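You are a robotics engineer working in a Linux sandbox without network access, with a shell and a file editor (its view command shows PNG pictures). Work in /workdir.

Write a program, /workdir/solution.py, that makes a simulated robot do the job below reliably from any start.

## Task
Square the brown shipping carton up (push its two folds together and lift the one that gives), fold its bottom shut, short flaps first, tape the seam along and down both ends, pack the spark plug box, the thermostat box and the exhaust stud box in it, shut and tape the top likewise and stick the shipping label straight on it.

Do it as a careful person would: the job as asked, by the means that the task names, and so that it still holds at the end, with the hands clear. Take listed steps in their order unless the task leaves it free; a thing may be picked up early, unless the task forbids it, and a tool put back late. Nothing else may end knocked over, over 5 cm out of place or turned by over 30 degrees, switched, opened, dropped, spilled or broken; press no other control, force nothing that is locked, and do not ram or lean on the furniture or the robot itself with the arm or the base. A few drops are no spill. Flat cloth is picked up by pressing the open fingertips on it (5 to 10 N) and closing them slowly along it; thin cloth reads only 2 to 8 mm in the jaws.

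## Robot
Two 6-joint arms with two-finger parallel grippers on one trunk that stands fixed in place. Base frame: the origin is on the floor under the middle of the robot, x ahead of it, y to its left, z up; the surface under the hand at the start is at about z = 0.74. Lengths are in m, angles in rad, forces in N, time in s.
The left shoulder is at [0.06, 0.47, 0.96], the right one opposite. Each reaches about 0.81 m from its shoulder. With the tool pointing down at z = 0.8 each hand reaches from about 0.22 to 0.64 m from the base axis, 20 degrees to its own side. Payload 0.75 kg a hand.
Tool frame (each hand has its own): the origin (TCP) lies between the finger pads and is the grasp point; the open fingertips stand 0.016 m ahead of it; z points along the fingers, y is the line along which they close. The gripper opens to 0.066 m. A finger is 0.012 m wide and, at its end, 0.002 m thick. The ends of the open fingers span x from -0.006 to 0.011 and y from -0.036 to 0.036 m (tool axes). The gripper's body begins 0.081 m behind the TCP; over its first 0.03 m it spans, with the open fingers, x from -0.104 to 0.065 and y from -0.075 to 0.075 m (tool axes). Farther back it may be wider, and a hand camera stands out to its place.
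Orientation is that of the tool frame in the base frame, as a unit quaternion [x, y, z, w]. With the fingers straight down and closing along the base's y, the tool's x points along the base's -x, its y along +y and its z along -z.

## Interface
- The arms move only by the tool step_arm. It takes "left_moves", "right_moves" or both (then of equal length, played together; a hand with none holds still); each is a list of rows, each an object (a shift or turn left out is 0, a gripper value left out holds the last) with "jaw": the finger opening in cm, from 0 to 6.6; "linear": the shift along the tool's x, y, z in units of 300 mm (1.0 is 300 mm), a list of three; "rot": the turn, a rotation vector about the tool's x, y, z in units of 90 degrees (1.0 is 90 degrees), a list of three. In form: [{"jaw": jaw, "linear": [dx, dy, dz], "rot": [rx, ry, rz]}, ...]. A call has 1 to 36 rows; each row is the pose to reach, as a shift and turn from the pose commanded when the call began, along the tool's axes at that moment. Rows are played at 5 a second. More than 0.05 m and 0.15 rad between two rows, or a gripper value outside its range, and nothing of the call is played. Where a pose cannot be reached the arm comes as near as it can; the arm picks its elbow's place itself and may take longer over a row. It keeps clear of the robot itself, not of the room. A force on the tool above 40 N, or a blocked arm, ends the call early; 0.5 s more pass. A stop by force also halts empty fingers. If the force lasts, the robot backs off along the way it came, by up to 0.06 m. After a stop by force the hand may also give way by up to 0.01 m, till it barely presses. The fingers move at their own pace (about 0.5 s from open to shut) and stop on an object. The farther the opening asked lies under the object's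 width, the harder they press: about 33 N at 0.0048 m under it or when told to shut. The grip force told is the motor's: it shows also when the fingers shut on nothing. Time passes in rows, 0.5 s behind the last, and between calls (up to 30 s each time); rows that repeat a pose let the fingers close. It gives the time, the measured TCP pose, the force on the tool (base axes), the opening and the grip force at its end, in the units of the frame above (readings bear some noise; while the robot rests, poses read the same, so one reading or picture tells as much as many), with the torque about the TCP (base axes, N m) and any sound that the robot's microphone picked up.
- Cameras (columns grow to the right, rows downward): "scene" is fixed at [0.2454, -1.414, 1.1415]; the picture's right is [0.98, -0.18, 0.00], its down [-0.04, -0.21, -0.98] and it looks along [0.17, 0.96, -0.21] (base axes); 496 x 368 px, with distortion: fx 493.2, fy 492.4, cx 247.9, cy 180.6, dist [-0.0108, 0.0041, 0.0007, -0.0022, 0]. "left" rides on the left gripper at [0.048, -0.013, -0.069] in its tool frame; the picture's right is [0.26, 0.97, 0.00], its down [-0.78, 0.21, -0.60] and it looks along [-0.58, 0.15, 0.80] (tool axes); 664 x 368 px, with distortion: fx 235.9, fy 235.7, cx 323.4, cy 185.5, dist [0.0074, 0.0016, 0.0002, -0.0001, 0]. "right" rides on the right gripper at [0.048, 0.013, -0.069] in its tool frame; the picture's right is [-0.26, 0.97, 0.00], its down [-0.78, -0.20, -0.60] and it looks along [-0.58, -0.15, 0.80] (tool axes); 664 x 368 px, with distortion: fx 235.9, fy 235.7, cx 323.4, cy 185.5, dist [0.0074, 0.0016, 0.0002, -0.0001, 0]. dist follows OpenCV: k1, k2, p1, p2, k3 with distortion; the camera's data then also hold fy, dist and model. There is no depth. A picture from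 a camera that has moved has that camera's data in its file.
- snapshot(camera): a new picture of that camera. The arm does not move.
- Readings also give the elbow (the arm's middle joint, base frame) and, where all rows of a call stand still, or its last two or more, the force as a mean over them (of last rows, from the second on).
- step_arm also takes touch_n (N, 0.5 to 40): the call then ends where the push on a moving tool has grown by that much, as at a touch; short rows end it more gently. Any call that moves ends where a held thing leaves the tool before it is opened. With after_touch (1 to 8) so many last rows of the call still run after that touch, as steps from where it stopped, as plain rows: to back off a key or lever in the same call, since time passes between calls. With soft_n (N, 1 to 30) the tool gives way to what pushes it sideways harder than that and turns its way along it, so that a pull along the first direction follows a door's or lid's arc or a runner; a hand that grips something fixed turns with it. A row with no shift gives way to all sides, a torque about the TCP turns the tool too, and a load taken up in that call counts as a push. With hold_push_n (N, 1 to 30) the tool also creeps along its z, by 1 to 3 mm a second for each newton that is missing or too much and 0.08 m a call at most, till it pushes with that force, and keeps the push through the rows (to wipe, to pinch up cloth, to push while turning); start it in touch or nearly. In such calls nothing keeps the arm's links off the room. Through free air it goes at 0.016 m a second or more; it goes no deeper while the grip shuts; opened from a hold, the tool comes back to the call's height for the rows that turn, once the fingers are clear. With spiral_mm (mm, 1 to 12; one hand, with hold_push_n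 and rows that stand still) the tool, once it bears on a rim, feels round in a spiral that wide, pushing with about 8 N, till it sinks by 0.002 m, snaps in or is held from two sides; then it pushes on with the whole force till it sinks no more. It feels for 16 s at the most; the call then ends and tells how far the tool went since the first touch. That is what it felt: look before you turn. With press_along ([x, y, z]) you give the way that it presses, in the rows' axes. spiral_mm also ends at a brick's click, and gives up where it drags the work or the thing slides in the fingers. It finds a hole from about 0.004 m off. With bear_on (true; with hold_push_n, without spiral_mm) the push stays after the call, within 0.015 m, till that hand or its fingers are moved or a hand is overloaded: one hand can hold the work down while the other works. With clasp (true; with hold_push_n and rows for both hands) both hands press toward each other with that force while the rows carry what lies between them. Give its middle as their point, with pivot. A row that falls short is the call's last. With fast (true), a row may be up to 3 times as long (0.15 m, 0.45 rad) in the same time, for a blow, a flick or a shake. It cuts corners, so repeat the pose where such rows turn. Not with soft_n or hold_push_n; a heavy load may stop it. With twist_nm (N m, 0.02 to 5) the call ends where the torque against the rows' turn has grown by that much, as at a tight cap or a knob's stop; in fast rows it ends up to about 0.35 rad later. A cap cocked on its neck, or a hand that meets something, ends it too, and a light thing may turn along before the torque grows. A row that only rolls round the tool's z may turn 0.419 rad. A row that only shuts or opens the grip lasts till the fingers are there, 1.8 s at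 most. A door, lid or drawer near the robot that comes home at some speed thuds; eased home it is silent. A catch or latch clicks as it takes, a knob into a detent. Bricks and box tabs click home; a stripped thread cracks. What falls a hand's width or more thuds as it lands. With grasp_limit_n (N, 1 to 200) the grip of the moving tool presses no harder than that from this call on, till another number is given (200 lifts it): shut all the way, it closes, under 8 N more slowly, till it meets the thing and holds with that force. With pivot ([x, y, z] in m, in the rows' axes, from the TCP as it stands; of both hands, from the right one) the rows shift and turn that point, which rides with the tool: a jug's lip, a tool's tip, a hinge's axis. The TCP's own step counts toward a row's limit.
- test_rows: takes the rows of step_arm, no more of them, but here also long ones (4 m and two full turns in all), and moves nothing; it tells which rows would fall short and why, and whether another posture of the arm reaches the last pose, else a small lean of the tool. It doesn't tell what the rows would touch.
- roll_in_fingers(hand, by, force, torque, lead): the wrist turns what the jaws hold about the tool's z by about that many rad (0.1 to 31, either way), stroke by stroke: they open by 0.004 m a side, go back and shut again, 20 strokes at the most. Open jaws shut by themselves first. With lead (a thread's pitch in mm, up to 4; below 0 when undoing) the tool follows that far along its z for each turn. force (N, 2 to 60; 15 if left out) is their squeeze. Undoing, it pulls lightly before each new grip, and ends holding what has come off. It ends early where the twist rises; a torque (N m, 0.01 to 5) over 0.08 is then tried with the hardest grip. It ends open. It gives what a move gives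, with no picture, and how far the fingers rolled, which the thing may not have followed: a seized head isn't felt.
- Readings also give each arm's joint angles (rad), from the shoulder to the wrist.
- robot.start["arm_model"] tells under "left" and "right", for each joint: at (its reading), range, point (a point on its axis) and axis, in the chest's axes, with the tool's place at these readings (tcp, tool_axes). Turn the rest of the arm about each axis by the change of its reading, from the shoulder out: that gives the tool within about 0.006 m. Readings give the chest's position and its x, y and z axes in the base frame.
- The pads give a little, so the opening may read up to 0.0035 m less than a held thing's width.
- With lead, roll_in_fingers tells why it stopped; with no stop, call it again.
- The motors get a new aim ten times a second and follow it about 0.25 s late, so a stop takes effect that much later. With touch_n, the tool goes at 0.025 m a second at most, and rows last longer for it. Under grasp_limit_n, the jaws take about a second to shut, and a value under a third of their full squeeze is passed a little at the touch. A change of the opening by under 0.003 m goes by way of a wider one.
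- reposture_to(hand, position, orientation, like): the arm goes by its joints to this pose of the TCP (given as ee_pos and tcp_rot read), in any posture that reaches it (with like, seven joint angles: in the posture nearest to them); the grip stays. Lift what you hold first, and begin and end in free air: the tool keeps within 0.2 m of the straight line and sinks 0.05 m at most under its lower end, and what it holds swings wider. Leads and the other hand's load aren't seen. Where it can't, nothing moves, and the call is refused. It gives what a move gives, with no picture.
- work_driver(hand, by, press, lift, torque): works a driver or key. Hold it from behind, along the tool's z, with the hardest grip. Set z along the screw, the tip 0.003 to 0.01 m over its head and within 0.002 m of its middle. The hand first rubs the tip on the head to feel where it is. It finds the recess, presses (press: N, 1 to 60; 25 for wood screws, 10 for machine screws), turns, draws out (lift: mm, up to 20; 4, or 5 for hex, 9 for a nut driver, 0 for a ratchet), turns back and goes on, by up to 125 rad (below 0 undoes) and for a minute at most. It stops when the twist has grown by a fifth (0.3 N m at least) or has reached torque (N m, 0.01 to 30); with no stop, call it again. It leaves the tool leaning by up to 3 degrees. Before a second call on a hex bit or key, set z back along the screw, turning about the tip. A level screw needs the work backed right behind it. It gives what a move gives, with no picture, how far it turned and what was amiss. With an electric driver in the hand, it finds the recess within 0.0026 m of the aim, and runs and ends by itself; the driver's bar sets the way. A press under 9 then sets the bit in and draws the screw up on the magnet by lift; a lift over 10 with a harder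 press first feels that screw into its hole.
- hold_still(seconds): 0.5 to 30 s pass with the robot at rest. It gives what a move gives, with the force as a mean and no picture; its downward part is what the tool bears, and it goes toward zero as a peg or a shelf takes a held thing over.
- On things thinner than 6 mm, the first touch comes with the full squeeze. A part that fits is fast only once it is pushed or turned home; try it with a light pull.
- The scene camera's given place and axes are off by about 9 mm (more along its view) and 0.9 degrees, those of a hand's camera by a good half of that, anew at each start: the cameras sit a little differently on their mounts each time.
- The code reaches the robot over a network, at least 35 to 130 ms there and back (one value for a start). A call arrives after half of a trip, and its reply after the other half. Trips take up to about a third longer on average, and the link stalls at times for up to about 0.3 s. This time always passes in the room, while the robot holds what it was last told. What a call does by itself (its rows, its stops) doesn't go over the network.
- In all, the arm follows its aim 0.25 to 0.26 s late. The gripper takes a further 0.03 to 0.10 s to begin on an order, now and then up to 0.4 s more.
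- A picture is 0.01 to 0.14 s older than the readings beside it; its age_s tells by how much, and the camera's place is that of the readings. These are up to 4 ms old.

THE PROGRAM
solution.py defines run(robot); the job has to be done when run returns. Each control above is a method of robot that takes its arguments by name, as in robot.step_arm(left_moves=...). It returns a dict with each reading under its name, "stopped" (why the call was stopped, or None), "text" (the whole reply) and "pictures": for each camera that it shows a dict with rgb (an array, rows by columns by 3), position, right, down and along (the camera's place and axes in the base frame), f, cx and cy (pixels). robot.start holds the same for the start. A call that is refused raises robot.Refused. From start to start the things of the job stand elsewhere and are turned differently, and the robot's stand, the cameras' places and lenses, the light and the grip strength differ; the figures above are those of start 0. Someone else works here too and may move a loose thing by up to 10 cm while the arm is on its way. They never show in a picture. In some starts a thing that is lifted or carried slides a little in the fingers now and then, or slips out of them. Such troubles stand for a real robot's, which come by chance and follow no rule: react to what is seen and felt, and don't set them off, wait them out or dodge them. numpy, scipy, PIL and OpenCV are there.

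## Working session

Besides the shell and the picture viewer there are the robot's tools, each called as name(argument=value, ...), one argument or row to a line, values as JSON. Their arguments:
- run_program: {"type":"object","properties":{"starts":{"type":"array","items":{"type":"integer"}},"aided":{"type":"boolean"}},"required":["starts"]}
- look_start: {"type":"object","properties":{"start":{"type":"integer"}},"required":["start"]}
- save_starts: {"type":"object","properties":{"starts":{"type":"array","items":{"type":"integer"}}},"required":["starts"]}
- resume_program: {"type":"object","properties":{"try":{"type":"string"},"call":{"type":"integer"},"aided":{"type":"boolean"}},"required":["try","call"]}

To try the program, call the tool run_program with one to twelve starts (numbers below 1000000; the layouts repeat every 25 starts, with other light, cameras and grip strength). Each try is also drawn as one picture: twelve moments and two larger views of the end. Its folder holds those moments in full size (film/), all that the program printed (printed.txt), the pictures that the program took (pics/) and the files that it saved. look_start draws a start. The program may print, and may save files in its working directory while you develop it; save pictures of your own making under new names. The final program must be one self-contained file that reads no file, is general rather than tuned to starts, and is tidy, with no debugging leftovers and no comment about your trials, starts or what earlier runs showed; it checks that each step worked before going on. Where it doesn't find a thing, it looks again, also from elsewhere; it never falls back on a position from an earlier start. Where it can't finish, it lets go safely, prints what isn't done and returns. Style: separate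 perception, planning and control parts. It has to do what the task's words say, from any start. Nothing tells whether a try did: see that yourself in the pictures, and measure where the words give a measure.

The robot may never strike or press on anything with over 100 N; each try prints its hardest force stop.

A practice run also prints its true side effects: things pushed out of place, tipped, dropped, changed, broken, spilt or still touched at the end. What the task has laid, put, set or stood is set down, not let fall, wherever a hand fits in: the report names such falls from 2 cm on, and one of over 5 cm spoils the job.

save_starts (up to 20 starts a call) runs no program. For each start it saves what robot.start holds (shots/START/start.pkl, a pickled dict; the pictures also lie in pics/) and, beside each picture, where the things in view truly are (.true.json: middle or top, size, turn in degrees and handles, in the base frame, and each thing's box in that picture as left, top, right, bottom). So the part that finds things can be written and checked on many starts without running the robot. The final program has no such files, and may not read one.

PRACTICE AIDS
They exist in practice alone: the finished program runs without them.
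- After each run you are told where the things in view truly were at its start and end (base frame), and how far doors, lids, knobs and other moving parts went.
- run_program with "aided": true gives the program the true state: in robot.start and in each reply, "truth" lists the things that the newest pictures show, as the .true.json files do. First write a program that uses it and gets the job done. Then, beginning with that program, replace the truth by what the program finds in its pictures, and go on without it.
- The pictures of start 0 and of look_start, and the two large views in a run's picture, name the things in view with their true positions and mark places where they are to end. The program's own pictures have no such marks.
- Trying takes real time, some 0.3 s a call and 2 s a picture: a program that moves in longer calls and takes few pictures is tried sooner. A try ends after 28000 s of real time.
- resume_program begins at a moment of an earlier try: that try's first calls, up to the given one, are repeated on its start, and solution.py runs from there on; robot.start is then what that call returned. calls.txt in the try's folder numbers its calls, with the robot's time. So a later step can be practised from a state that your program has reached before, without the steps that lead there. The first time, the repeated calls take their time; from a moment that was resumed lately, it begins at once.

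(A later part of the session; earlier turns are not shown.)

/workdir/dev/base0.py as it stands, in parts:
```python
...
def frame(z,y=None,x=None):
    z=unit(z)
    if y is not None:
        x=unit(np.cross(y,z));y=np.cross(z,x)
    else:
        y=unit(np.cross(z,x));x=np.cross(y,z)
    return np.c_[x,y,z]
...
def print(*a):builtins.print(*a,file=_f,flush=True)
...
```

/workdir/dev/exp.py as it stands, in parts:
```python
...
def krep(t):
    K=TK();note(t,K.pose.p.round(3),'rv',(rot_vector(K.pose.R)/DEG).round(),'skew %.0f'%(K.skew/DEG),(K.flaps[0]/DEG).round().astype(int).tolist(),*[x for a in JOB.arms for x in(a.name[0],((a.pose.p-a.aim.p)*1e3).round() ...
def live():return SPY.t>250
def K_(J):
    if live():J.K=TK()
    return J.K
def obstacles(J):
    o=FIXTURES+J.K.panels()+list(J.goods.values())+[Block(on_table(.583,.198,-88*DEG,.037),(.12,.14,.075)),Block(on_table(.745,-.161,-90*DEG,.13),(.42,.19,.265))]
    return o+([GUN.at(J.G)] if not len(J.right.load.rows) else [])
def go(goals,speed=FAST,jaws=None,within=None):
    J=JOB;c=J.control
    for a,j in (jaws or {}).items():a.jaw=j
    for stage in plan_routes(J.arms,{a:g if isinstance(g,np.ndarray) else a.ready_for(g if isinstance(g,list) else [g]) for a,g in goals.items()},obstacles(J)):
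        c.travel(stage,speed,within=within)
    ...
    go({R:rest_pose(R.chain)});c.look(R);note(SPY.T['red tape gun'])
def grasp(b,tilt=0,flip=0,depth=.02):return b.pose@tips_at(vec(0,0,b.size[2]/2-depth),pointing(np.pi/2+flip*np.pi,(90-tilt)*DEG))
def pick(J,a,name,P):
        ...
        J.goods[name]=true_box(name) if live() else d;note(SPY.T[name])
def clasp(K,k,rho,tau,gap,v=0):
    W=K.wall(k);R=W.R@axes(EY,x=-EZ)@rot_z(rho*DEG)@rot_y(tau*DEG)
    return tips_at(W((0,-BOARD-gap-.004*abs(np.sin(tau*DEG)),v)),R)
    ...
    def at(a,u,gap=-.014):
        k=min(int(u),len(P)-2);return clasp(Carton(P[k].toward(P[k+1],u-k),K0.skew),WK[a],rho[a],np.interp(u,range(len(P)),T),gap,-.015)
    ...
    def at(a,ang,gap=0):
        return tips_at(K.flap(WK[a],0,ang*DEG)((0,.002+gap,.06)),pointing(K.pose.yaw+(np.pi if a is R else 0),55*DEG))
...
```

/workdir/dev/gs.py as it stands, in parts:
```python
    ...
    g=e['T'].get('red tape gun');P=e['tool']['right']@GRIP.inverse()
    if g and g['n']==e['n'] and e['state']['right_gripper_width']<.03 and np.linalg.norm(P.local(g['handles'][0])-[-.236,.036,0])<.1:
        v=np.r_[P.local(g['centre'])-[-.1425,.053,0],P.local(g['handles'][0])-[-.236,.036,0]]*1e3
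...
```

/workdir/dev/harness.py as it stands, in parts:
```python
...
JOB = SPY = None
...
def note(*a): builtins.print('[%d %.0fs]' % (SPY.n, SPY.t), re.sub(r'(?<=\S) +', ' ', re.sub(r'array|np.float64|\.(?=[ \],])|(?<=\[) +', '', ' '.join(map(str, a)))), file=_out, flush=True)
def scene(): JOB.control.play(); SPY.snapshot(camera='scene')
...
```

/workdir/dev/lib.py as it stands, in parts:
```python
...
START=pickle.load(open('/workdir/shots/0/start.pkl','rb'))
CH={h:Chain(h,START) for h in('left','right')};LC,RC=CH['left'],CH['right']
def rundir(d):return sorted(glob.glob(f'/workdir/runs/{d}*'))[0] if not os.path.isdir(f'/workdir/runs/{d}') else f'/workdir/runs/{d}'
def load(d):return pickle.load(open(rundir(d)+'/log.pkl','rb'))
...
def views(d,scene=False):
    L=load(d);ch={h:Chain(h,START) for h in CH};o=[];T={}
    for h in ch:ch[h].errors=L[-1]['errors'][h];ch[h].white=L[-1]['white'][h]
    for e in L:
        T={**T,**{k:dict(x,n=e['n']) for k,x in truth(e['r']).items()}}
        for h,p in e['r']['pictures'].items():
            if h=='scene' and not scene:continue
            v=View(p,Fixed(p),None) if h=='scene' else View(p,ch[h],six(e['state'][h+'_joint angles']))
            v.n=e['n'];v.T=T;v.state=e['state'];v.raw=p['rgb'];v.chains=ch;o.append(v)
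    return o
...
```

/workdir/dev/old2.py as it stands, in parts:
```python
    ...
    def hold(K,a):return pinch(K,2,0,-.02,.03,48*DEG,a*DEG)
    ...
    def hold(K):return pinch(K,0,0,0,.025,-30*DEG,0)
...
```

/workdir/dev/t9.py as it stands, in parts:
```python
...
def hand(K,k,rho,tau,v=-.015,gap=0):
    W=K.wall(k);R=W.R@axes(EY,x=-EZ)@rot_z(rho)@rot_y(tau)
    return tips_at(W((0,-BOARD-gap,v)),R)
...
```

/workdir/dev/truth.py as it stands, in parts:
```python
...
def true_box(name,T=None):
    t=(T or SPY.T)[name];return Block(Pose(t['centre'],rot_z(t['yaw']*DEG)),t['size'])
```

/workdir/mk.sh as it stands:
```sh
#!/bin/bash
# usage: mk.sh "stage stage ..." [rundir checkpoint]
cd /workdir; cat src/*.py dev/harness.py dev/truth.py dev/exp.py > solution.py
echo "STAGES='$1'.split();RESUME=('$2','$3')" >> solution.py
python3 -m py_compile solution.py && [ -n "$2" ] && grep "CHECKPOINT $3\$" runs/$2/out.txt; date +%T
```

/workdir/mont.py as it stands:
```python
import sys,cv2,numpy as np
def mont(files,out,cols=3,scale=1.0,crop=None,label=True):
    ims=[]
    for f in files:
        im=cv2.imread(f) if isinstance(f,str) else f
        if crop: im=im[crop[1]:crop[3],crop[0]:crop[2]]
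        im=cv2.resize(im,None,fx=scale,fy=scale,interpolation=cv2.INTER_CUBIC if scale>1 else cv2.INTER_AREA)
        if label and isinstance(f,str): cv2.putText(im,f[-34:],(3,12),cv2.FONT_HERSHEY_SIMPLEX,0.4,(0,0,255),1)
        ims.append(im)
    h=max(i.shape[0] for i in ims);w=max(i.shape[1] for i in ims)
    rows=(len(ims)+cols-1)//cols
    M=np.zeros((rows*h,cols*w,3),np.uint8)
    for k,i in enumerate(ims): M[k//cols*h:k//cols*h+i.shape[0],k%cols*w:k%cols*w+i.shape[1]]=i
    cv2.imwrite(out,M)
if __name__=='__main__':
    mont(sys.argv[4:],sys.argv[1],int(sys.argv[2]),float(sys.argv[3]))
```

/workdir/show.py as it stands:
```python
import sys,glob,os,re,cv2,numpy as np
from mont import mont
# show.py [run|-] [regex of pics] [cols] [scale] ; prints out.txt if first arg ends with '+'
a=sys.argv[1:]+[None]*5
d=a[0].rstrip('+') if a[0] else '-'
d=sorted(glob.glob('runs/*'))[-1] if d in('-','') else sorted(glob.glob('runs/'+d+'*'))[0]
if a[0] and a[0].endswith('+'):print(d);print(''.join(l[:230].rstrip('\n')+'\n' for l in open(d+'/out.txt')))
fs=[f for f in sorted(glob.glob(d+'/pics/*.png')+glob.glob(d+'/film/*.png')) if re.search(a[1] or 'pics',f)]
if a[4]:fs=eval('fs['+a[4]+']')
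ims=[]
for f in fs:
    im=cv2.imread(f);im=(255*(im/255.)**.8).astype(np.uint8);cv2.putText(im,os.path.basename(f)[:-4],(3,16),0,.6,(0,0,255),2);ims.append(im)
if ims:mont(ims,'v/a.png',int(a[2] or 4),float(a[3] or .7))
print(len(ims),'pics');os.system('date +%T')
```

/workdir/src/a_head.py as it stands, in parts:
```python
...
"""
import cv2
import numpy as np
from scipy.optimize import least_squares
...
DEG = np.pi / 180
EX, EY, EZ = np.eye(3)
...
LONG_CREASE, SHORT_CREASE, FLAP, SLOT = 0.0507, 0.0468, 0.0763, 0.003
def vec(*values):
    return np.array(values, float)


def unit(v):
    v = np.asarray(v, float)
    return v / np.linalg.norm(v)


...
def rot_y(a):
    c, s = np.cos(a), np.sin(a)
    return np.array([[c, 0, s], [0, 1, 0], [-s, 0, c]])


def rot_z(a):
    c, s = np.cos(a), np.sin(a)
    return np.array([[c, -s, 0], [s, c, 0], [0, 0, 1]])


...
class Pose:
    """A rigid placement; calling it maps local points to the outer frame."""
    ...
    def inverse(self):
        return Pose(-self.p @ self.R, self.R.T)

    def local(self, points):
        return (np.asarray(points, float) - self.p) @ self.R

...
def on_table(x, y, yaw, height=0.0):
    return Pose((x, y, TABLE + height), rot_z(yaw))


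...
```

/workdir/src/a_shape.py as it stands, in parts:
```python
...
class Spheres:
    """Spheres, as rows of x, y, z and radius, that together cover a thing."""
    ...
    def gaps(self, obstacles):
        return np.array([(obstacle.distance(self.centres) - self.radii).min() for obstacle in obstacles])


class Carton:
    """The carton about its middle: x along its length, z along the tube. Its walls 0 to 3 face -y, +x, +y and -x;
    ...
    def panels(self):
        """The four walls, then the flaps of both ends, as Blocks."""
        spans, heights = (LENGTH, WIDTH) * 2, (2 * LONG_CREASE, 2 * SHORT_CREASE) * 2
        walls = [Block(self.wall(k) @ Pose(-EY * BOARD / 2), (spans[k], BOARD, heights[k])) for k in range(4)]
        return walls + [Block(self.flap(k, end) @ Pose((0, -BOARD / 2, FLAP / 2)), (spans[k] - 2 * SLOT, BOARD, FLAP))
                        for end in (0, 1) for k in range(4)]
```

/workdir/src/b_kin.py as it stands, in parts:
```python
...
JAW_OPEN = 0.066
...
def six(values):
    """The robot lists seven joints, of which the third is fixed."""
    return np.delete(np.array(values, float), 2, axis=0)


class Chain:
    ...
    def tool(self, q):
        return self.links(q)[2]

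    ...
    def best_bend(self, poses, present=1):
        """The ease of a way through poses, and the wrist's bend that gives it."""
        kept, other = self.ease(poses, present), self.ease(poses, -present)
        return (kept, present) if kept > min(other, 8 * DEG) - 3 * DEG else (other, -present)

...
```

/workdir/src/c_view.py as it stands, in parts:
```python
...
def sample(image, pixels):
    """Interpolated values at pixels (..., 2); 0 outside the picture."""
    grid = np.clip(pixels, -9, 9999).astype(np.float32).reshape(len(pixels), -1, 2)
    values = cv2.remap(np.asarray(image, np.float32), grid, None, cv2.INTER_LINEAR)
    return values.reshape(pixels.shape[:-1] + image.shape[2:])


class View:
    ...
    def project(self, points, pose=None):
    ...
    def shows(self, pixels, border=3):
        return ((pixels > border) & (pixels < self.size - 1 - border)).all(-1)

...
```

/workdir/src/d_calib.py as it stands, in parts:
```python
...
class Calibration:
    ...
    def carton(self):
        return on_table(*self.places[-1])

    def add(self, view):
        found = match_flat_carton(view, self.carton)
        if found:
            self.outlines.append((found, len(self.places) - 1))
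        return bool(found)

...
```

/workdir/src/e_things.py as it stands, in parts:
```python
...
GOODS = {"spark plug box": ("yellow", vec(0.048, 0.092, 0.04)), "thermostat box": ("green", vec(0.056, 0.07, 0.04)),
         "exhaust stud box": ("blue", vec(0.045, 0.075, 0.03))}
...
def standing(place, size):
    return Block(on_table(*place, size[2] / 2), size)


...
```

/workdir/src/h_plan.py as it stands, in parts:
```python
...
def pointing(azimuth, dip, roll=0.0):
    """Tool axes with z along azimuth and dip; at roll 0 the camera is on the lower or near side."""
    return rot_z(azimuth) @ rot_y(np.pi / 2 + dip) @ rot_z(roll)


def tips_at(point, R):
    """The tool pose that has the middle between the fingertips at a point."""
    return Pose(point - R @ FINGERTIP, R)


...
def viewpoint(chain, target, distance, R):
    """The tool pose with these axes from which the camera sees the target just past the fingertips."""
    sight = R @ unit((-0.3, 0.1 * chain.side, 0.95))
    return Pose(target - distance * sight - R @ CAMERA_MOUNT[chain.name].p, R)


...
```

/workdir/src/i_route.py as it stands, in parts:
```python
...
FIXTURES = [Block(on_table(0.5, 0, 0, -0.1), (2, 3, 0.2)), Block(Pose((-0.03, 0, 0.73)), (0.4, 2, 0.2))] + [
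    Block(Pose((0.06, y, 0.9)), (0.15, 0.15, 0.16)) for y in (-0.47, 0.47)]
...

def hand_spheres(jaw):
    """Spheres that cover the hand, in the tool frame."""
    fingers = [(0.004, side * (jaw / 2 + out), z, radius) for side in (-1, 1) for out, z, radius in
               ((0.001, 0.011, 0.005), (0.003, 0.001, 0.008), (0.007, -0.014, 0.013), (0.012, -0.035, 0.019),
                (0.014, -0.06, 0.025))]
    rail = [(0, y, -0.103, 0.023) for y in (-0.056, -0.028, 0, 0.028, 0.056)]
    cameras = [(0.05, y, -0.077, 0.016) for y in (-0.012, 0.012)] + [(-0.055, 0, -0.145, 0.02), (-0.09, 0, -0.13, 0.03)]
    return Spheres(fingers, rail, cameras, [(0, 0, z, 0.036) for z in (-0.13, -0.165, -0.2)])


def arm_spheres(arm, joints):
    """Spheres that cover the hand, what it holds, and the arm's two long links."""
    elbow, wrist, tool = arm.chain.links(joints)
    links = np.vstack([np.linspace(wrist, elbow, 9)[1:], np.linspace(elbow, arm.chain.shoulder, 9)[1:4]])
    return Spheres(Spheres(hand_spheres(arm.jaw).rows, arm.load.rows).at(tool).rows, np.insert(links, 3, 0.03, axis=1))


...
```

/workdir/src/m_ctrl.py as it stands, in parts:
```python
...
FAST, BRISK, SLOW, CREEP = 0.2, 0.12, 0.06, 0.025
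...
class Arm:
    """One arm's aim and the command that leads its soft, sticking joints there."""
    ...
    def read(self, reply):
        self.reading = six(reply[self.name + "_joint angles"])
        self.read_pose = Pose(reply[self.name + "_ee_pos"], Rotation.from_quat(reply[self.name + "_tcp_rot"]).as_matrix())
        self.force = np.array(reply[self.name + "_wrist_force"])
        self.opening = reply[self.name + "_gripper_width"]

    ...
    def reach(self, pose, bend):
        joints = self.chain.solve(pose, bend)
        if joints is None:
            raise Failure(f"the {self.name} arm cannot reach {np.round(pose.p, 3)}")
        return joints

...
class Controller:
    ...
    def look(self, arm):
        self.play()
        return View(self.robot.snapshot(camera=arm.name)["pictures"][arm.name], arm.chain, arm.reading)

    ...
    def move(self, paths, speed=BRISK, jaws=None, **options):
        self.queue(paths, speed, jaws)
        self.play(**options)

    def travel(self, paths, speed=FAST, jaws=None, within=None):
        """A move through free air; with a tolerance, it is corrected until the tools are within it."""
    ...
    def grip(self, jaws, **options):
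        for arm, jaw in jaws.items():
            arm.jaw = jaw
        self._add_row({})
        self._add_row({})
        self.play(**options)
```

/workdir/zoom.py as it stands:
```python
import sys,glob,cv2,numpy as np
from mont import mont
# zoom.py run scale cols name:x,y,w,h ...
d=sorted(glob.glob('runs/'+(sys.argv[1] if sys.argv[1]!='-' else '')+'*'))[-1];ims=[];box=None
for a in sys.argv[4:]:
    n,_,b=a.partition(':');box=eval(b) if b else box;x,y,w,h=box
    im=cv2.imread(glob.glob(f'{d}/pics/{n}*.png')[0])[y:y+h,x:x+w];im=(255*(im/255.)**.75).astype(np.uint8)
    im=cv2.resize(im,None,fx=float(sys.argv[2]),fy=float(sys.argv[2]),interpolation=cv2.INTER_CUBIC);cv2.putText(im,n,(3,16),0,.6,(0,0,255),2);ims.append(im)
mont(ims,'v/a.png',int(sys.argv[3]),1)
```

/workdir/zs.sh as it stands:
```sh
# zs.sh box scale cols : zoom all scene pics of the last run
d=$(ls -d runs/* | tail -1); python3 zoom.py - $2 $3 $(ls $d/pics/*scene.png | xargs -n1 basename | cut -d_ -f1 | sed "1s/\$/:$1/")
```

resume_program(
  try="035_start14",
  call=212,
  aided=true,
)

```text
start 14: the program ran to its end; ended at 365 s after 18 calls; force stops 1, the hardest at 44 N; side effects: pc carton back bottom is still touched; picture: runs/037_start14/film.png
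truly, at the start (base frame, m): brown shipping carton middle [0.38, -0.102, 0.742], turned -72.0 degrees; spark plug box middle [0.412, 0.134, 0.76], turned -172.0 degrees; brown shipping carton inside top [0.338, -0.117, 0.818], turned -72.0 degrees; thermostat box middle [0.337, 0.244, 0.76], turned -13.0 degrees; exhaust stud box middle [0.561, 0.061, 0.755], turned 36.0 degrees; shipping label middle [0.55, 0.197, 0.815], turned -88.0 degrees; brown shipping carton left wall middle [0.369, -0.069, 0.748], turned to 2.0 degrees (shut 90.0, open 0.0); brown shipping carton left bottom flap middle [0.288, -0.096, 0.748], turned to 0.0 degrees (shut 90.0, open 0.0); brown shipping carton front bottom flap middle [0.296, -0.131, 0.742], turned to 0.0 degrees (shut 90.0, open 0.0); brown shipping carton left top flap middle [0.449, -0.042, 0.748], turned to 0.0 degrees (shut 90.0, open 0.0); brown shipping carton front top flap middle [0.464, -0.074, 0.742], turned to 0.0 degrees (shut 90.0, open 0.0); brown shipping carton back wall middle [0.427, -0.245, 0.751], turned to 178.0 degrees (shut 90.0, open 0.0); brown shipping carton back bottom flap middle [0.343, -0.273, 0.751], turned to 0.0 degrees (shut 90.0, open 0.0); brown shipping carton back top flap middle [0.512, -0.216, 0.751], turned to 0.0 degrees (shut 90.0, open 0.0); brown shipping carton right wall middle [0.439, -0.278, 0.744], turned to 2.0 degrees (shut 90.0, open 0.0); brown shipping carton right bottom flap middle [0.358, -0.305, 0.744], turned to -0.0 degrees (shut 90.0, open 0.0)
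truly, at the end (base frame, m): brown shipping carton middle [0.326, -0.138, 0.868], turned -61.0 degrees; spark plug box middle [0.412, 0.134, 0.76], turned -172.0 degrees; brown shipping carton inside top [0.393, -0.101, 0.912], turned -61.0 degrees; thermostat box middle [0.337, 0.244, 0.76], turned -13.0 degrees; exhaust stud box middle [0.561, 0.061, 0.755], turned 36.0 degrees; shipping label middle [0.55, 0.197, 0.815], turned -88.0 degrees; brown shipping carton left top flap middle [0.34, -0.006, 0.782], turned to 0.0 degrees (shut 90.0, open 0.0); brown shipping carton left wall middle [0.341, -0.005, 0.867], turned to 87.4 degrees (shut 90.0, open 0.0); label feeder middle [0.583, 0.198, 0.777], turned -88.0 degrees; brown shipping carton back top flap middle [0.461, -0.071, 0.778], turned to 3.1 degrees (shut 90.0, open 0.0); brown shipping carton back wall middle [0.463, -0.07, 0.866], turned to 92.6 degrees (shut 90.0, open 0.0); brown shipping carton back bottom flap middle [0.43, -0.088, 0.917], turned to 90.3 degrees (shut 90.0, open 0.0); brown shipping carton front bottom flap middle [0.359, -0.119, 0.918], turned to 90.3 degrees (shut 90.0, open 0.0); brown shipping carton front top flap middle [0.325, -0.138, 0.779], turned to 0.3 degrees (shut 90.0, open 0.0); brown shipping carton right bottom flap middle [0.432, -0.167, 0.914], turned to 90.0 degrees (shut 90.0, open 0.0); red tape gun middle [0.409, -0.484, 0.769], turned 10.0 degrees
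truly, parts that move: brown shipping carton left wall turns from 90 (shut) to 0 (open) degrees: 2 at the start, 2 to 87.4 on the way, 87.4 at the end; brown shipping carton left bottom flap turns from 90 (shut) to 0 (open) degrees: 0 at the start, 0 to 90 on the way, 90 at the end; brown shipping carton front bottom flap turns from 90 (shut) to 0 (open) degrees: 0 at the start, 0 to 90.3 on the way, 90.3 at the end; brown shipping carton left top flap turns from 90 (shut) to 0 (open) degrees: 0 at the start, 0 to 0 on the way, 0 at the end; brown shipping carton front top flap turns from 90 (shut) to 0 (open) degrees: 0 at the start, 0 to 0.3 on the way, 0.3 at the end; brown shipping carton back wall turns from 90 (shut) to 0 (open) degrees: 178 at the start, 92.6 to 178 on the way, 92.6 at the end; brown shipping carton back bottom flap turns from 90 (shut) to 0 (open) degrees: 0 at the start, 0 to 90.3 on the way, 90.3 at the end; brown shipping carton back top flap turns from 90 (shut) to 0 (open) degrees: 0 at the start, 0 to 3.1 on the way, 3.1 at the end
ck gunback 223
Blocked('stopped in row 1 (left hand): the force on the tool passed its limit at 44 N (the
```

```bash
cd /workdir && cat $(ls -d runs/* | tail -1)/out.txt | cut -c1-170; ./zs.sh 60,30,330,260 1.15 4
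```

```text
[215 344s] over r tip [0.378 -0.511 0.791] err [-0.3 -2 0.3] F [0.8 2.8 3.2] w 0.0218
[216 349s] !! stopped in row 21 (right hand) the force on the tool changed by as much as was asked; the commanded pose now lies on the row's line, as far along as the too
[216 349s] down r tip [0.381 -0.51 0.773] err [0 0 0] F [0.1 -3.4 -0.6] w 0.0218
[222 357s] {'name': 'red tape gun', 'centre': [0.409, -0.484, 0.769], 'size': [0.307, 0.125, 0.058], 'yaw': 10.0, 'tilt': 0, 'foot_top_z': [0.74, 0.798], 'handles': [[0.3
[222 357s] cpu 0.2
[223 358s] CHECKPOINT gunback
[227 365s] !! stopped in row 1 (left hand) the force on the tool passed its limit at 44 N (the readings are from after the stop); the commanded pose is now the measured o
[227 365s] Traceback play:994 < travel:1013 < pick:1178 < park:1184 
 Blocked('stopped in row 1 (left hand): the force on the tool passed its limit at 44 N (the readings are from after the stop); the commanded pose is now the measured one'
```

View /workdir/v/a.png

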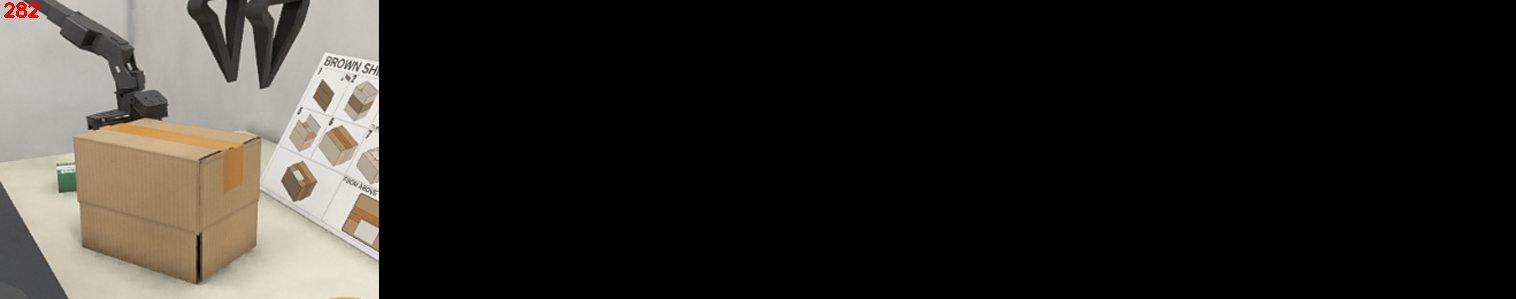

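```bash
cd /workdir && cat > src/j_grasp.py <<'E'


# =============================================================================
# Planning: taking and setting down the goods
# =============================================================================

GRIP_DEPTH, HOVER = 0.02, 0.055
# Where the goods go, in the order of packing: along and across the carton, and their turn.
PACKING = {"exhaust stud box": (0.041, 0.031, 0), "thermostat box": (-0.021, 0.033, 0),
           "spark plug box": (0, -0.04, 90 * DEG)}


def room(arm, poses, obstacles, least_ease=0.0):
    """The arm's smallest gap to the obstacles at these tool poses; -1 if it cannot take them with ease."""
    ease, bend = arm.chain.best_bend(poses, arm.bend)
    if ease < least_ease:
        return -1.0
    return min(arm_spheres(arm, arm.reach(pose, bend), JAW_OPEN).gaps(obstacles).min() for pose in poses)


class Grasp:
    """A way to take a box across its x axis: the tool tilts along the box, and may meet it askew to turn it."""

    def __init__(self, arm, box, half_turn, tilt, askew):
        self.arm, self.box = arm, box
        self.hold = tips_at(EZ * (box.size[2] / 2 - GRIP_DEPTH), pointing(np.pi / 2 + half_turn, np.pi / 2 - tilt))
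        self.pose = box.pose @ Pose(R=rot_z(askew)) @ self.hold
        self.cost = abs(tilt) + 3 * abs(askew)


def grasps(arms, box, obstacles, tilts=(0, 10, 20, 30, 42), askews=(0, 15, 25)):
    """The grasps that the arms have room for, plainest first."""
    askews = [a for a in vec(*askews) * DEG if a == 0 or box.size[0] / np.cos(a) + 0.012 * np.tan(a) < JAW_OPEN - 0.007]
    options = [Grasp(arm, box, half_turn, tilt * DEG, askew) for arm in arms for half_turn in (0, np.pi)
               for tilt in {*tilts, *-vec(*tilts)} for askew in {*askews, *-vec(*askews)}]
    return sorted((g for g in options if room(g.arm, [g.pose + HOVER * EZ, g.pose], obstacles) > 0.008),
                  key=lambda g: g.cost)


def plan_packing(arms, box, name, carton, obstacles):
    """The grasp and the tool's pose in the carton that leave the hand most room, or None."""
    along, across, turn = PACKING[name]
    options = []
    for grasp in grasps(arms, box, obstacles, (0, 10, 20), (0,)):
        for half_turn in (0, np.pi):
            foot = carton.pose @ Pose((along, across, -SHORT_CREASE), rot_z(turn + half_turn))
            for lean in np.arange(-15, 16, 5) * DEG:
                low_edge = Pose(EX * np.sign(lean) * box.size[0] / 2)
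                pose = foot @ low_edge @ Pose(R=rot_y(lean)) @ Pose(EZ * box.size[2] / 2 - low_edge.p) @ grasp.hold
                gap = room(grasp.arm, [pose + 0.1 * EZ, pose + 0.05 * EZ, pose], carton.panels(), -5 * DEG)
                if gap > 0.004:
                    options.append((min(gap, 0.015) - 0.03 * abs(lean) - 0.005 * grasp.cost, grasp, pose))
    return max(options, key=lambda option: option[0])[1:] if options else None
E
python3 - <<'E'
def sub(f,a,b):
    s=open(f).read();assert a in s,(f,a);open(f,'w').write(s.replace(a,b,1))
sub('src/i_route.py',"def arm_spheres(arm, joints):","def arm_spheres(arm, joints, jaw=None):")
sub('src/i_route.py',"    return Spheres(Spheres(hand_spheres(arm.jaw).rows, arm.load.rows).at(tool).rows, np.insert(links, 3, 0.03, axis=1))","    hand = Spheres(hand_spheres(jaw or arm.jaw).rows, arm.load.rows)\n    return Spheres(hand.at(tool).rows, np.insert(links, 3, 0.03, axis=1))")
E
cat > dev/t10.py <<'E'
exec(open('/workdir/dev/lib.py').read())
L=Arm('left',START)
for sp in(-30,-45,-55):
 for xc,yc in((.36,.01),(.40,.03)):
  for sx,sy in((1,1),(1,-1),(-1,1),(-1,-1)):
    K=Carton(on_table(xc,yc,-90*DEG,.0545),flaps=[[sp*DEG,0,sp*DEG,0],[np.pi/2]*4]);o=[]
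    for n,(a,b,t) in list(PACKING.items()):
        old=PACKING[n];PACKING[n]=(a*sx,b*sy,t);box=standing((.4,.28,0),GOODS[n][1])
        r=plan_packing([L],box,n,K,FIXTURES[1:]);PACKING[n]=old
        o.append('none' if r is None else 'gap %d tilt %d lean %d ease %d'%(room(L,[r[1]],K.panels(),-1)*1e3,r[0].cost/DEG+.1,np.arcsin(r[1].R[2,1])/DEG,LC.best_bend([r[1]+.1*EZ,r[1]])[0]/DEG))
    print(sp,xc,yc,sx,sy,o)
E
time python3 dev/t10.py
```

```text
-30 0.36 0.01 1 1 ['gap 11 tilt 20 lean -10 ease 9', 'gap 16 tilt 20 lean 5 ease 10', 'none']
-30 0.36 0.01 1 -1 ['gap 9 tilt 20 lean 14 ease -3', 'gap 10 tilt 20 lean 0 ease -1', 'none']
-30 0.36 0.01 -1 1 ['gap 11 tilt 20 lean 10 ease 12', 'gap 16 tilt 20 lean -5 ease 9', 'none']
-30 0.36 0.01 -1 -1 ['none', 'gap 16 tilt 20 lean 10 ease -2', 'none']
-30 0.4 0.03 1 1 ['gap 11 tilt 20 lean -10 ease 8', 'gap 16 tilt 20 lean 5 ease 8', 'none']
-30 0.4 0.03 1 -1 ['none', 'none', 'none']
-30 0.4 0.03 -1 1 ['gap 11 tilt 20 lean 10 ease 10', 'gap 16 tilt 20 lean -5 ease 7', 'none']
-30 0.4 0.03 -1 -1 ['none', 'gap 16 tilt 20 lean 14 ease 0', 'none']
-45 0.36 0.01 1 1 ['gap 11 tilt 20 lean -10 ease 9', 'gap 16 tilt 20 lean 5 ease 10', 'none']
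-45 0.36 0.01 1 -1 ['gap 6 tilt 10 lean 10 ease 0', 'gap 10 tilt 10 lean 0 ease 7', 'none']
-45 0.36 0.01 -1 1 ['gap 11 tilt 20 lean 10 ease 12', 'gap 16 tilt 20 lean -5 ease 9', 'none']
-45 0.36 0.01 -1 -1 ['gap 6 tilt 10 lean -10 ease 0', 'gap 12 tilt 10 lean 5 ease 0', 'none']
-45 0.4 0.03 1 1 ['gap 11 tilt 20 lean -10 ease 8', 'gap 16 tilt 20 lean 5 ease 8', 'none']
-45 0.4 0.03 1 -1 ['gap 6 tilt 10 lean 10 ease -4', 'gap 9 tilt 10 lean 0 ease 4', 'none']
-45 0.4 0.03 -1 1 ['gap 11 tilt 20 lean 10 ease 10', 'gap 16 tilt 20 lean -5 ease 7', 'none']
-45 0.4 0.03 -1 -1 ['gap 6 tilt 10 lean -10 ease -2', 'gap 12 tilt 10 lean 5 ease -4', 'none']
-55 0.36 0.01 1 1 ['gap 11 tilt 10 lean -10 ease 1', 'gap 22 tilt 10 lean 5 ease 0', 'none']
-55 0.36 0.01 1 -1 ['gap 11 tilt 10 lean 10 ease 0', 'gap 22 tilt 10 lean -5 ease 0', 'none']
-55 0.36 0.01 -1 1 ['gap 11 tilt 10 lean 10 ease 2', 'gap 22 tilt 10 lean -5 ease 0', 'none']
-55 0.36 0.01 -1 -1 ['gap 11 tilt 10 lean -10 ease 0', 'gap 22 tilt 10 lean 5 ease 0', 'none']
-55 0.4 0.03 1 1 ['gap 11 tilt 10 lean -10 ease -2', 'gap 22 tilt 10 lean 5 ease -3', 'none']
-55 0.4 0.03 1 -1 ['gap 11 tilt 10 lean 10 ease -4', 'gap 22 tilt 10 lean -5 ease -4', 'none']
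-55 0.4 0.03 -1 1 ['gap 11 tilt 10 lean 10 ease 0', 'gap 22 tilt 10 lean -5 ease -3', 'none']
-55 0.4 0.03 -1 -1 ['gap 11 tilt 10 lean -10 ease -2', 'gap 22 tilt 10 lean 5 ease -4', 'none']
real	0m12.966s
user	0m13.083s
sys	0m0.024s
```

```bash
cd /workdir && cat > dev/hv.py <<'E'
exec(open('/workdir/dev/lib.py').read())
# rectified views of a hand in its y-z or x-z plane
c=[]
for d in sorted(os.listdir('/workdir/runs'))[5:]:
    try:V=views(d,True)
    except Exception as e:continue
    for v in V:
        for h in CH:
            if v.chain.name==h:continue
            P=v.chains[h].tool(six(v.state[h+'_joint angles'])+v.chains[h].errors[:6])
            e=P.local(v.pose.p)-vec(0,0,-.07)
            if not v.shows(v.project(P([(0,0,.02),(0,.08,-.11),(0,-.08,-.11),(-.1,0,-.15)]))).all():continue
            for ax in(0,1):c.append((ax,abs(unit(e)[ax]),v.focal[0]/np.linalg.norm(e),d,v.n,h,v,P))
ims=[]
for ax in(0,1):
    seen=set()
    for _,co,res,d,n,h,v,P in sorted([k for k in c if k[0]==ax],key=lambda k:-k[1]**6*k[2]):
        key=(round(co,2),h)
        if key in seen:continue
        seen.add(key)
        if len(seen)>3:break
        u,z=np.meshgrid(np.arange(-.14,.14,.0005),np.arange(-.22,.04,.0005));X=np.stack([u*ax,u*(1-ax),z],-1)
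        im=(255*(sample(v.raw[...,::-1],v.project(P(X)))/255)**.55).astype(np.uint8).copy();w=v.state[h+'_gripper_width']
        for s in hand_spheres(w).rows:cv2.circle(im,(int((s[1-ax]+.14)*2000),int((s[2]+.22)*2000)),int(s[3]*2000),(0,0,255),1)
        cv2.putText(im,f'{d[:3]} {n} {h} {co:.2f} {w}',(3,16),0,.6,(255,0,0),2);ims.append(im)
mont(ims,'/workdir/v/a.png',3,1)
E
python3 dev/hv.py
```

```text
(no output)
```

View /workdir/v/a.png

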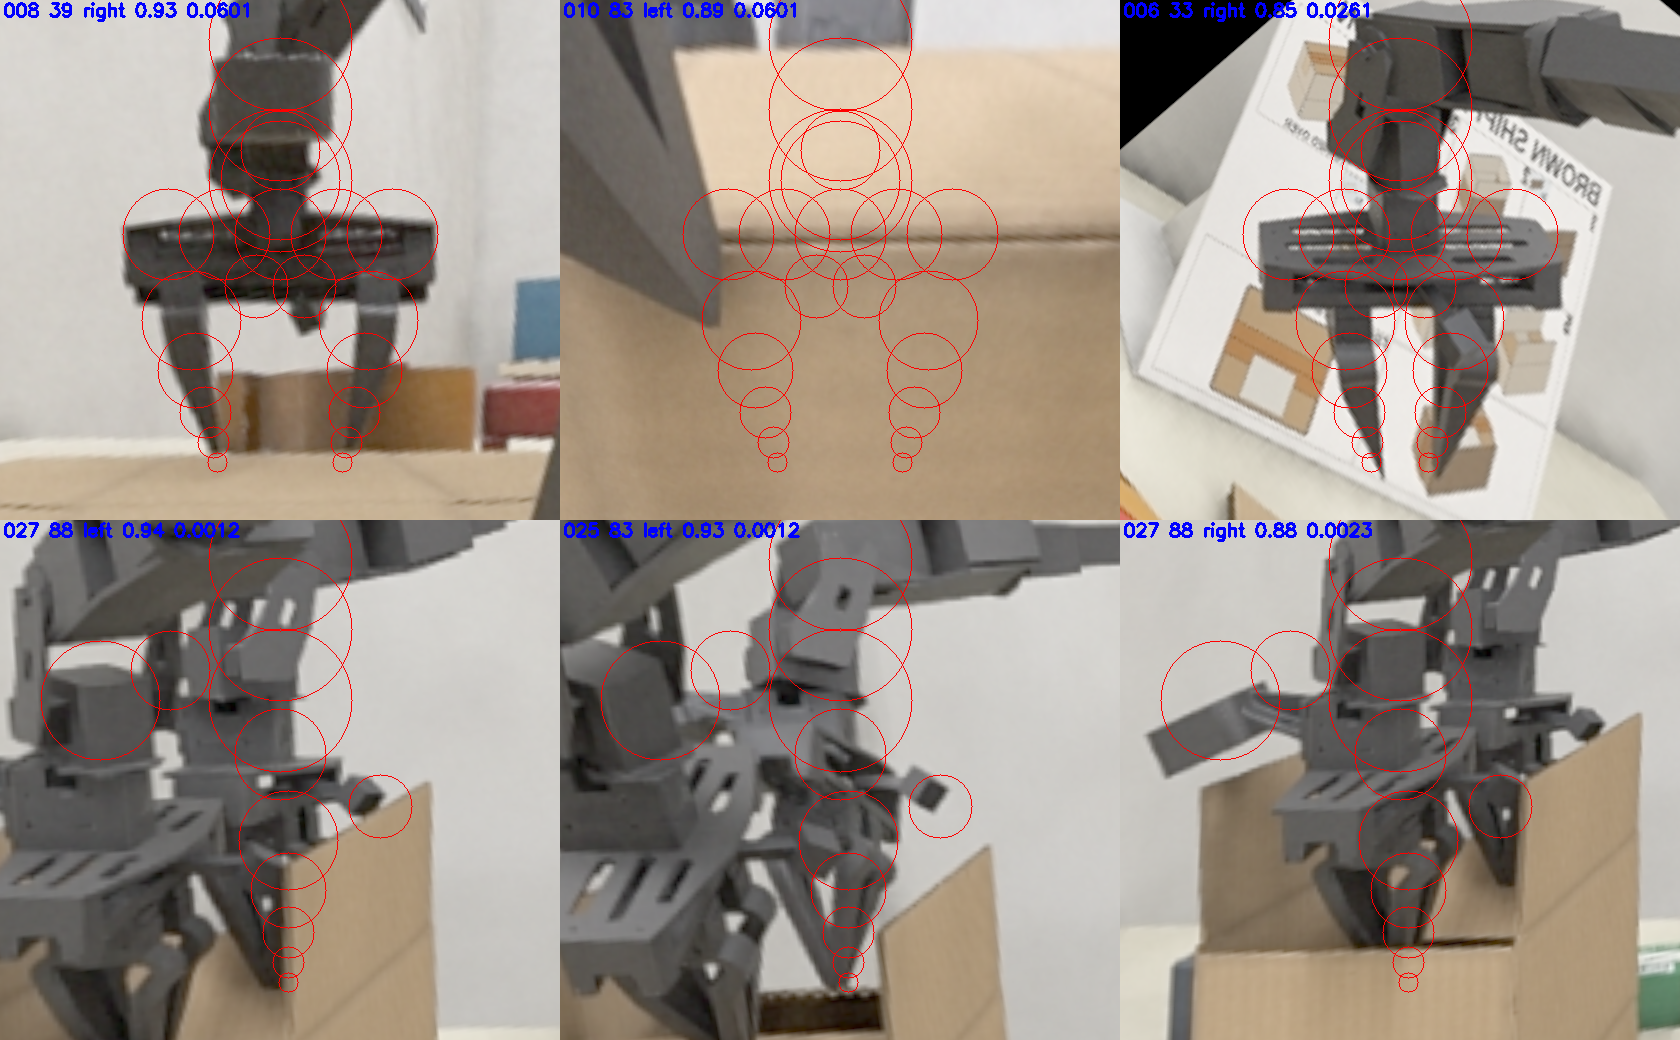

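```bash
cd /workdir && python3 - <<'E'
def sub(f,a,b):
    s=open(f).read();assert a in s,(f,a);open(f,'w').write(s.replace(a,b,1))
s=open('src/i_route.py').read()
a=s.index('def hand_spheres');b=s.index('def arm_spheres')
s=s[:a]+'''@lru_cache
def hand_spheres(jaw):
    """Spheres that cover the hand, in the tool frame."""
    finger = [(x, jaw / 2 + out, z, radius) for x, out, z, radius in (
        (0.003, 0, 0.012, 0.004), (0.003, 0.001, 0.001, 0.008), (0.002, 0.003, -0.014, 0.012),
        (-0.007, 0.011, -0.035, 0.011), (0.011, 0.011, -0.035, 0.011),
        (-0.015, 0.017, -0.06, 0.013), (0.015, 0.017, -0.06, 0.013))]
    rail = [(x, y, z, 0.012) for x, z in ((-0.018, -0.089), (0.018, -0.089), (-0.018, -0.103), (0.018, -0.103))
            for y in (0.011, 0.039, 0.067)]
    cameras = [(0.05, 0.012, -0.077, 0.016), (-0.09, 0.015, -0.115, 0.018)]
    half = np.array(finger + rail + cameras)
    return Spheres(half, half * vec(1, -1, 1, 1), [(-0.055, 0, -0.14, 0.02), (-0.085, 0, -0.133, 0.028)],
                   [(0, 0, z, 0.036) for z in (-0.135, -0.168, -0.2)])


'''+s[b:]
open('src/i_route.py','w').write(s)
sub('src/a_head.py','import cv2\n','from functools import lru_cache\n\nimport cv2\n')
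sub('src/j_grasp.py','''{"exhaust stud box": (0.041, 0.031, 0), "thermostat box": (-0.021, 0.033, 0),
           "spark plug box": (0, -0.04, 90 * DEG)}''','''{"spark plug box": (0, -0.038, 90 * DEG), "exhaust stud box": (-0.041, 0.031, 0),
           "thermostat box": (0.021, 0.032, 0)}''')
sub('src/j_grasp.py','obstacles, least_ease=0.0):','obstacles, jaw=JAW_OPEN, least_ease=0.0):')
sub('src/j_grasp.py','bend), JAW_OPEN)','bend), jaw)')
sub('src/j_grasp.py','carton.panels(), -5 * DEG)','panels, box.size[0] + 0.008, -5 * DEG)')
sub('src/j_grasp.py','    options = []\n    for grasp in','    options, panels = [], carton.panels()\n    for grasp in')
sub('src/j_grasp.py','np.arange(-15, 16, 5)','np.arange(-20, 21, 5)')
sub('dev/t10.py',"K.panels(),-1)","K.panels(),box.size[0]+.008,-1)")
sub('dev/t10.py',"((1,1),(1,-1),(-1,1),(-1,-1))","((1,1),(1,-1))")
E
python3 dev/t10.py
```

```text
-30 0.36 0.01 1 1 ['gap 6 tilt 10 lean -14 ease 6', 'gap 12 tilt 20 lean 14 ease 5', 'gap 15 tilt 20 lean -5 ease 9']
-30 0.36 0.01 1 -1 ['gap 6 tilt 10 lean 14 ease 17', 'none', 'gap 15 tilt 20 lean 10 ease -3']
-30 0.4 0.03 1 1 ['gap 6 tilt 10 lean -14 ease 2', 'gap 12 tilt 20 lean 14 ease 3', 'gap 15 tilt 20 lean -5 ease 7']
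-30 0.4 0.03 1 -1 ['gap 6 tilt 10 lean 14 ease 14', 'none', 'gap 15 tilt 20 lean 14 ease 0']
-45 0.36 0.01 1 1 ['gap 6 tilt 10 lean -14 ease 6', 'gap 12 tilt 20 lean 14 ease 5', 'gap 15 tilt 20 lean -5 ease 9']
-45 0.36 0.01 1 -1 ['gap 6 tilt 10 lean 14 ease 17', 'gap 4 tilt 10 lean -10 ease 0', 'gap 11 tilt 10 lean 5 ease -1']
-45 0.4 0.03 1 1 ['gap 6 tilt 10 lean -14 ease 2', 'gap 12 tilt 20 lean 14 ease 3', 'gap 15 tilt 20 lean -5 ease 7']
-45 0.4 0.03 1 -1 ['gap 6 tilt 10 lean 14 ease 14', 'gap 4 tilt 10 lean -10 ease -2', 'gap 11 tilt 10 lean 5 ease -4']
-55 0.36 0.01 1 1 ['gap 6 tilt 10 lean -14 ease 6', 'gap 10 tilt 10 lean 10 ease 2', 'gap 20 tilt 10 lean -5 ease 0']
-55 0.36 0.01 1 -1 ['gap 6 tilt 10 lean 14 ease 17', 'gap 10 tilt 10 lean -10 ease 0', 'gap 20 tilt 10 lean 5 ease -1']
-55 0.4 0.03 1 1 ['gap 6 tilt 10 lean -14 ease 2', 'gap 10 tilt 10 lean 10 ease 0', 'gap 20 tilt 10 lean -5 ease -3']
-55 0.4 0.03 1 -1 ['gap 6 tilt 10 lean 14 ease 14', 'gap 10 tilt 10 lean -10 ease -2', 'gap 20 tilt 10 lean 5 ease -4']
```

```bash
cd /workdir && python3 - <<'E'
s=open('dev/exp.py').read()
a=s.index('def grasp(');b=s.index('def clasp(')
s=s[:a]+'''def others(J,name):return [o for o in obstacles(J) if o is not J.goods.get(name)]
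def pick(J,name,g):
    c=J.control;a=g.arm;P=g.pose
    go({a:[P+HOVER*EZ,P]},jaws={a:.066},within=.002);c.look(a);c.travel({a:P},SLOW,within=.0015);c.grip({a:0});note(name,'w',a.opening,g.cost/DEG)
    c.move({a:P+HOVER*EZ});del J.goods[name];a.load=Spheres([(0,y,0,.03) for y in(-.02,.02)]).at(g.hold.inverse())
def park(J):
    c=J.control;L,R=J.arms
    for name,spot in(('spark plug box',(.43,.27)),('exhaust stud box',(.40,.38))):
        b=J.goods[name];o=others(J,name);g=grasps([L],b,o)[0]
        d=max((standing((*spot,y*DEG),b.size) for y in(0,180,20,200,340,160,60,240,90,270)),key=lambda d:min(.012,room(L,[d.pose@g.hold],o)))
        pick(J,name,g);P=d.pose@g.hold+.002*EZ
        go({L:[P+HOVER*EZ,P]},within=.002);c.look(L);c.move({L:P},SLOW);c.grip({L:.066});L.load=Spheres();c.move({L:P+.06*EZ});c.look(L)
        J.goods[name]=true_box(name) if live() else d;note(SPY.T[name])
'''+s[b:]
s+='''def pack(J):
    c=J.control;L,R=J.arms
    go({R:viewpoint(R.chain,J.K.pose.p,.33,pointing(80*DEG,60*DEG))},jaws={R:.066})
    for name in PACKING:
        c.look(R);K=K_(J);b=J.goods[name];g,P=plan_packing([L],b,name,K,others(J,name));pick(J,name,g)
        go({L:[P+.16*EZ,P]},within=.002);c.look(L);c.travel({L:P+.06*EZ},BRISK,within=.002);krep('in');c.move({L:P+.002*EZ},SLOW);scene();krep('down');note(SPY.T[name])
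        c.grip({L:b.size[0]+.008});L.load=Spheres();c.move({L:[P-.025*P.R[:,2],P+.16*EZ]});c.look(L);krep('out');note(K_(J).pose.local(SPY.T[name]['centre']),SPY.T[name])
    c.look(R)
'''
open('dev/exp.py','w').write(s)
E
./mk.sh "gunback park flip splay pack" 037_start14 gunback; python3 dev/dry.py | tail -4
```

```text
[223 358s] CHECKPOINT gunback
23:50:14
IndexError('list index out of range')
Traceback park:1244 
 IndexError('list index out of range')
```

```bash
cd /workdir && cat > dev/t11.py <<'E'
exec(open('/workdir/dev/dry.py').read());globals().update(G)
J=JOB;L,R=J.arms
for name in('spark plug box','exhaust stud box'):
  b=J.goods[name];o=others(J,name);print(name,b.pose.p)
  for h in(0,np.pi):
    for t in(-42,-30,-20,0,20,30,42):
        g=Grasp(L,b,h,t*DEG,0);e,bend=L.chain.best_bend([g.pose+HOVER*EZ,g.pose])
        if e>-9:gp=arm_spheres(L,L.reach(g.pose,bend),.066).gaps(o);print(h,t,round(e/DEG),bend,gp.argmin(),gp.min().round(3))
E
python3 dev/t11.py
```

```text
IndexError('list index out of range')
Traceback park:1244 
 IndexError('list index out of range')

spark plug box [0.43 0.27 0.76]
0 -42 28 1 16 0.017
0 -30 32 1 16 0.015
0 -20 30 1 16 0.013
0 0 32 1 16 0.012
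0 20 25 1 16 0.013
0 30 20 1 16 0.014
0 42 13 1 18 0.009
3.141592653589793 -42 12 1 18 0.007
3.141592653589793 -30 19 1 16 0.014
3.141592653589793 -20 24 1 16 0.013
3.141592653589793 0 31 1 16 0.012
3.141592653589793 20 30 1 16 0.013
3.141592653589793 30 32 1 16 0.014
3.141592653589793 42 29 1 16 0.016
exhaust stud box [0.561 0.061 0.755]
0 -42 8 1 18 -0.018
0 -30 8 1 18 -0.009
0 -20 -7 1 18 -0.0
3.141592653589793 20 -10 1 18 -0.007
3.141592653589793 30 7 1 18 -0.019
3.141592653589793 42 9 1 18 -0.015
```

```bash
cd /workdir && sed -i 's/EZ \* (box.size\[2\] \/ 2 - GRIP_DEPTH)/EZ * max(0, box.size[2] \/ 2 - GRIP_DEPTH)/' src/j_grasp.py && sed -i 's/(.12,.14,.075)/(.12,.118,.075)/' dev/exp.py && ./mk.sh "gunback park flip splay pack" 037_start14 gunback; N=400 python3 dev/dry.py | tail -4
```

```text
[223 358s] CHECKPOINT gunback
23:50:31
IndexError('list index out of range')
Traceback park:1244 
 IndexError('list index out of range')
```

```bash
cd /workdir && python3 - <<'E'
def sub(f,a,b):
    s=open(f).read();assert a in s,(f,a);open(f,'w').write(s.replace(a,b,1))
sub('dev/t11.py',"for t in(-42,-30,-20,0,20,30,42):","for t,k in[(t,k) for t in(-42,-30,-25,25,30,42) for k in(-25,15,25)]:")
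sub('dev/t11.py',"t*DEG,0)","t*DEG,k*DEG)");sub('dev/t11.py',"print(h,t,","print(round(h),t,k,");sub('dev/t11.py',"('spark plug box','exhaust stud box')","['exhaust stud box']")
E
python3 dev/t11.py; ls runs/006_start14/pics | head -50 | grep png | tr '\n' ' '; python3 show.py 004_start20 'pics.*left' 3 .9 0:6
```

```text
IndexError('list index out of range')
Traceback park:1244 
 IndexError('list index out of range')

exhaust stud box [0.561 0.061 0.755]
0 -42 -25 5 1 18 -0.041
0 -42 25 5 1 18 -0.013
0 -30 -25 -3 1 18 -0.011
0 -30 25 6 1 18 -0.007
0 -25 -25 -10 1 18 0.002
0 -25 25 3 1 18 -0.004
3 25 15 1 1 18 -0.002
3 25 25 0 1 18 -0.001
3 30 -25 -5 1 18 -0.018
3 30 15 8 1 18 -0.006
3 30 25 8 1 18 -0.005
3 42 -25 5 1 18 -0.038
3 42 15 1 1 18 -0.014
3 42 25 6 1 18 -0.01
000_left.png 000_right.png 000_scene.png 002_left.png 003_right.png 006_left.png 007_right.png 010_left.png 012_left.png 015_left.png 017_left.png 020_left.png 022_left.png 025_right.png 027_right.png 030_right.png 033_right.png 035_right.png 038_right.png 042_scene.png 043_left.png 044_right.png 23:50:40
6 pics
```

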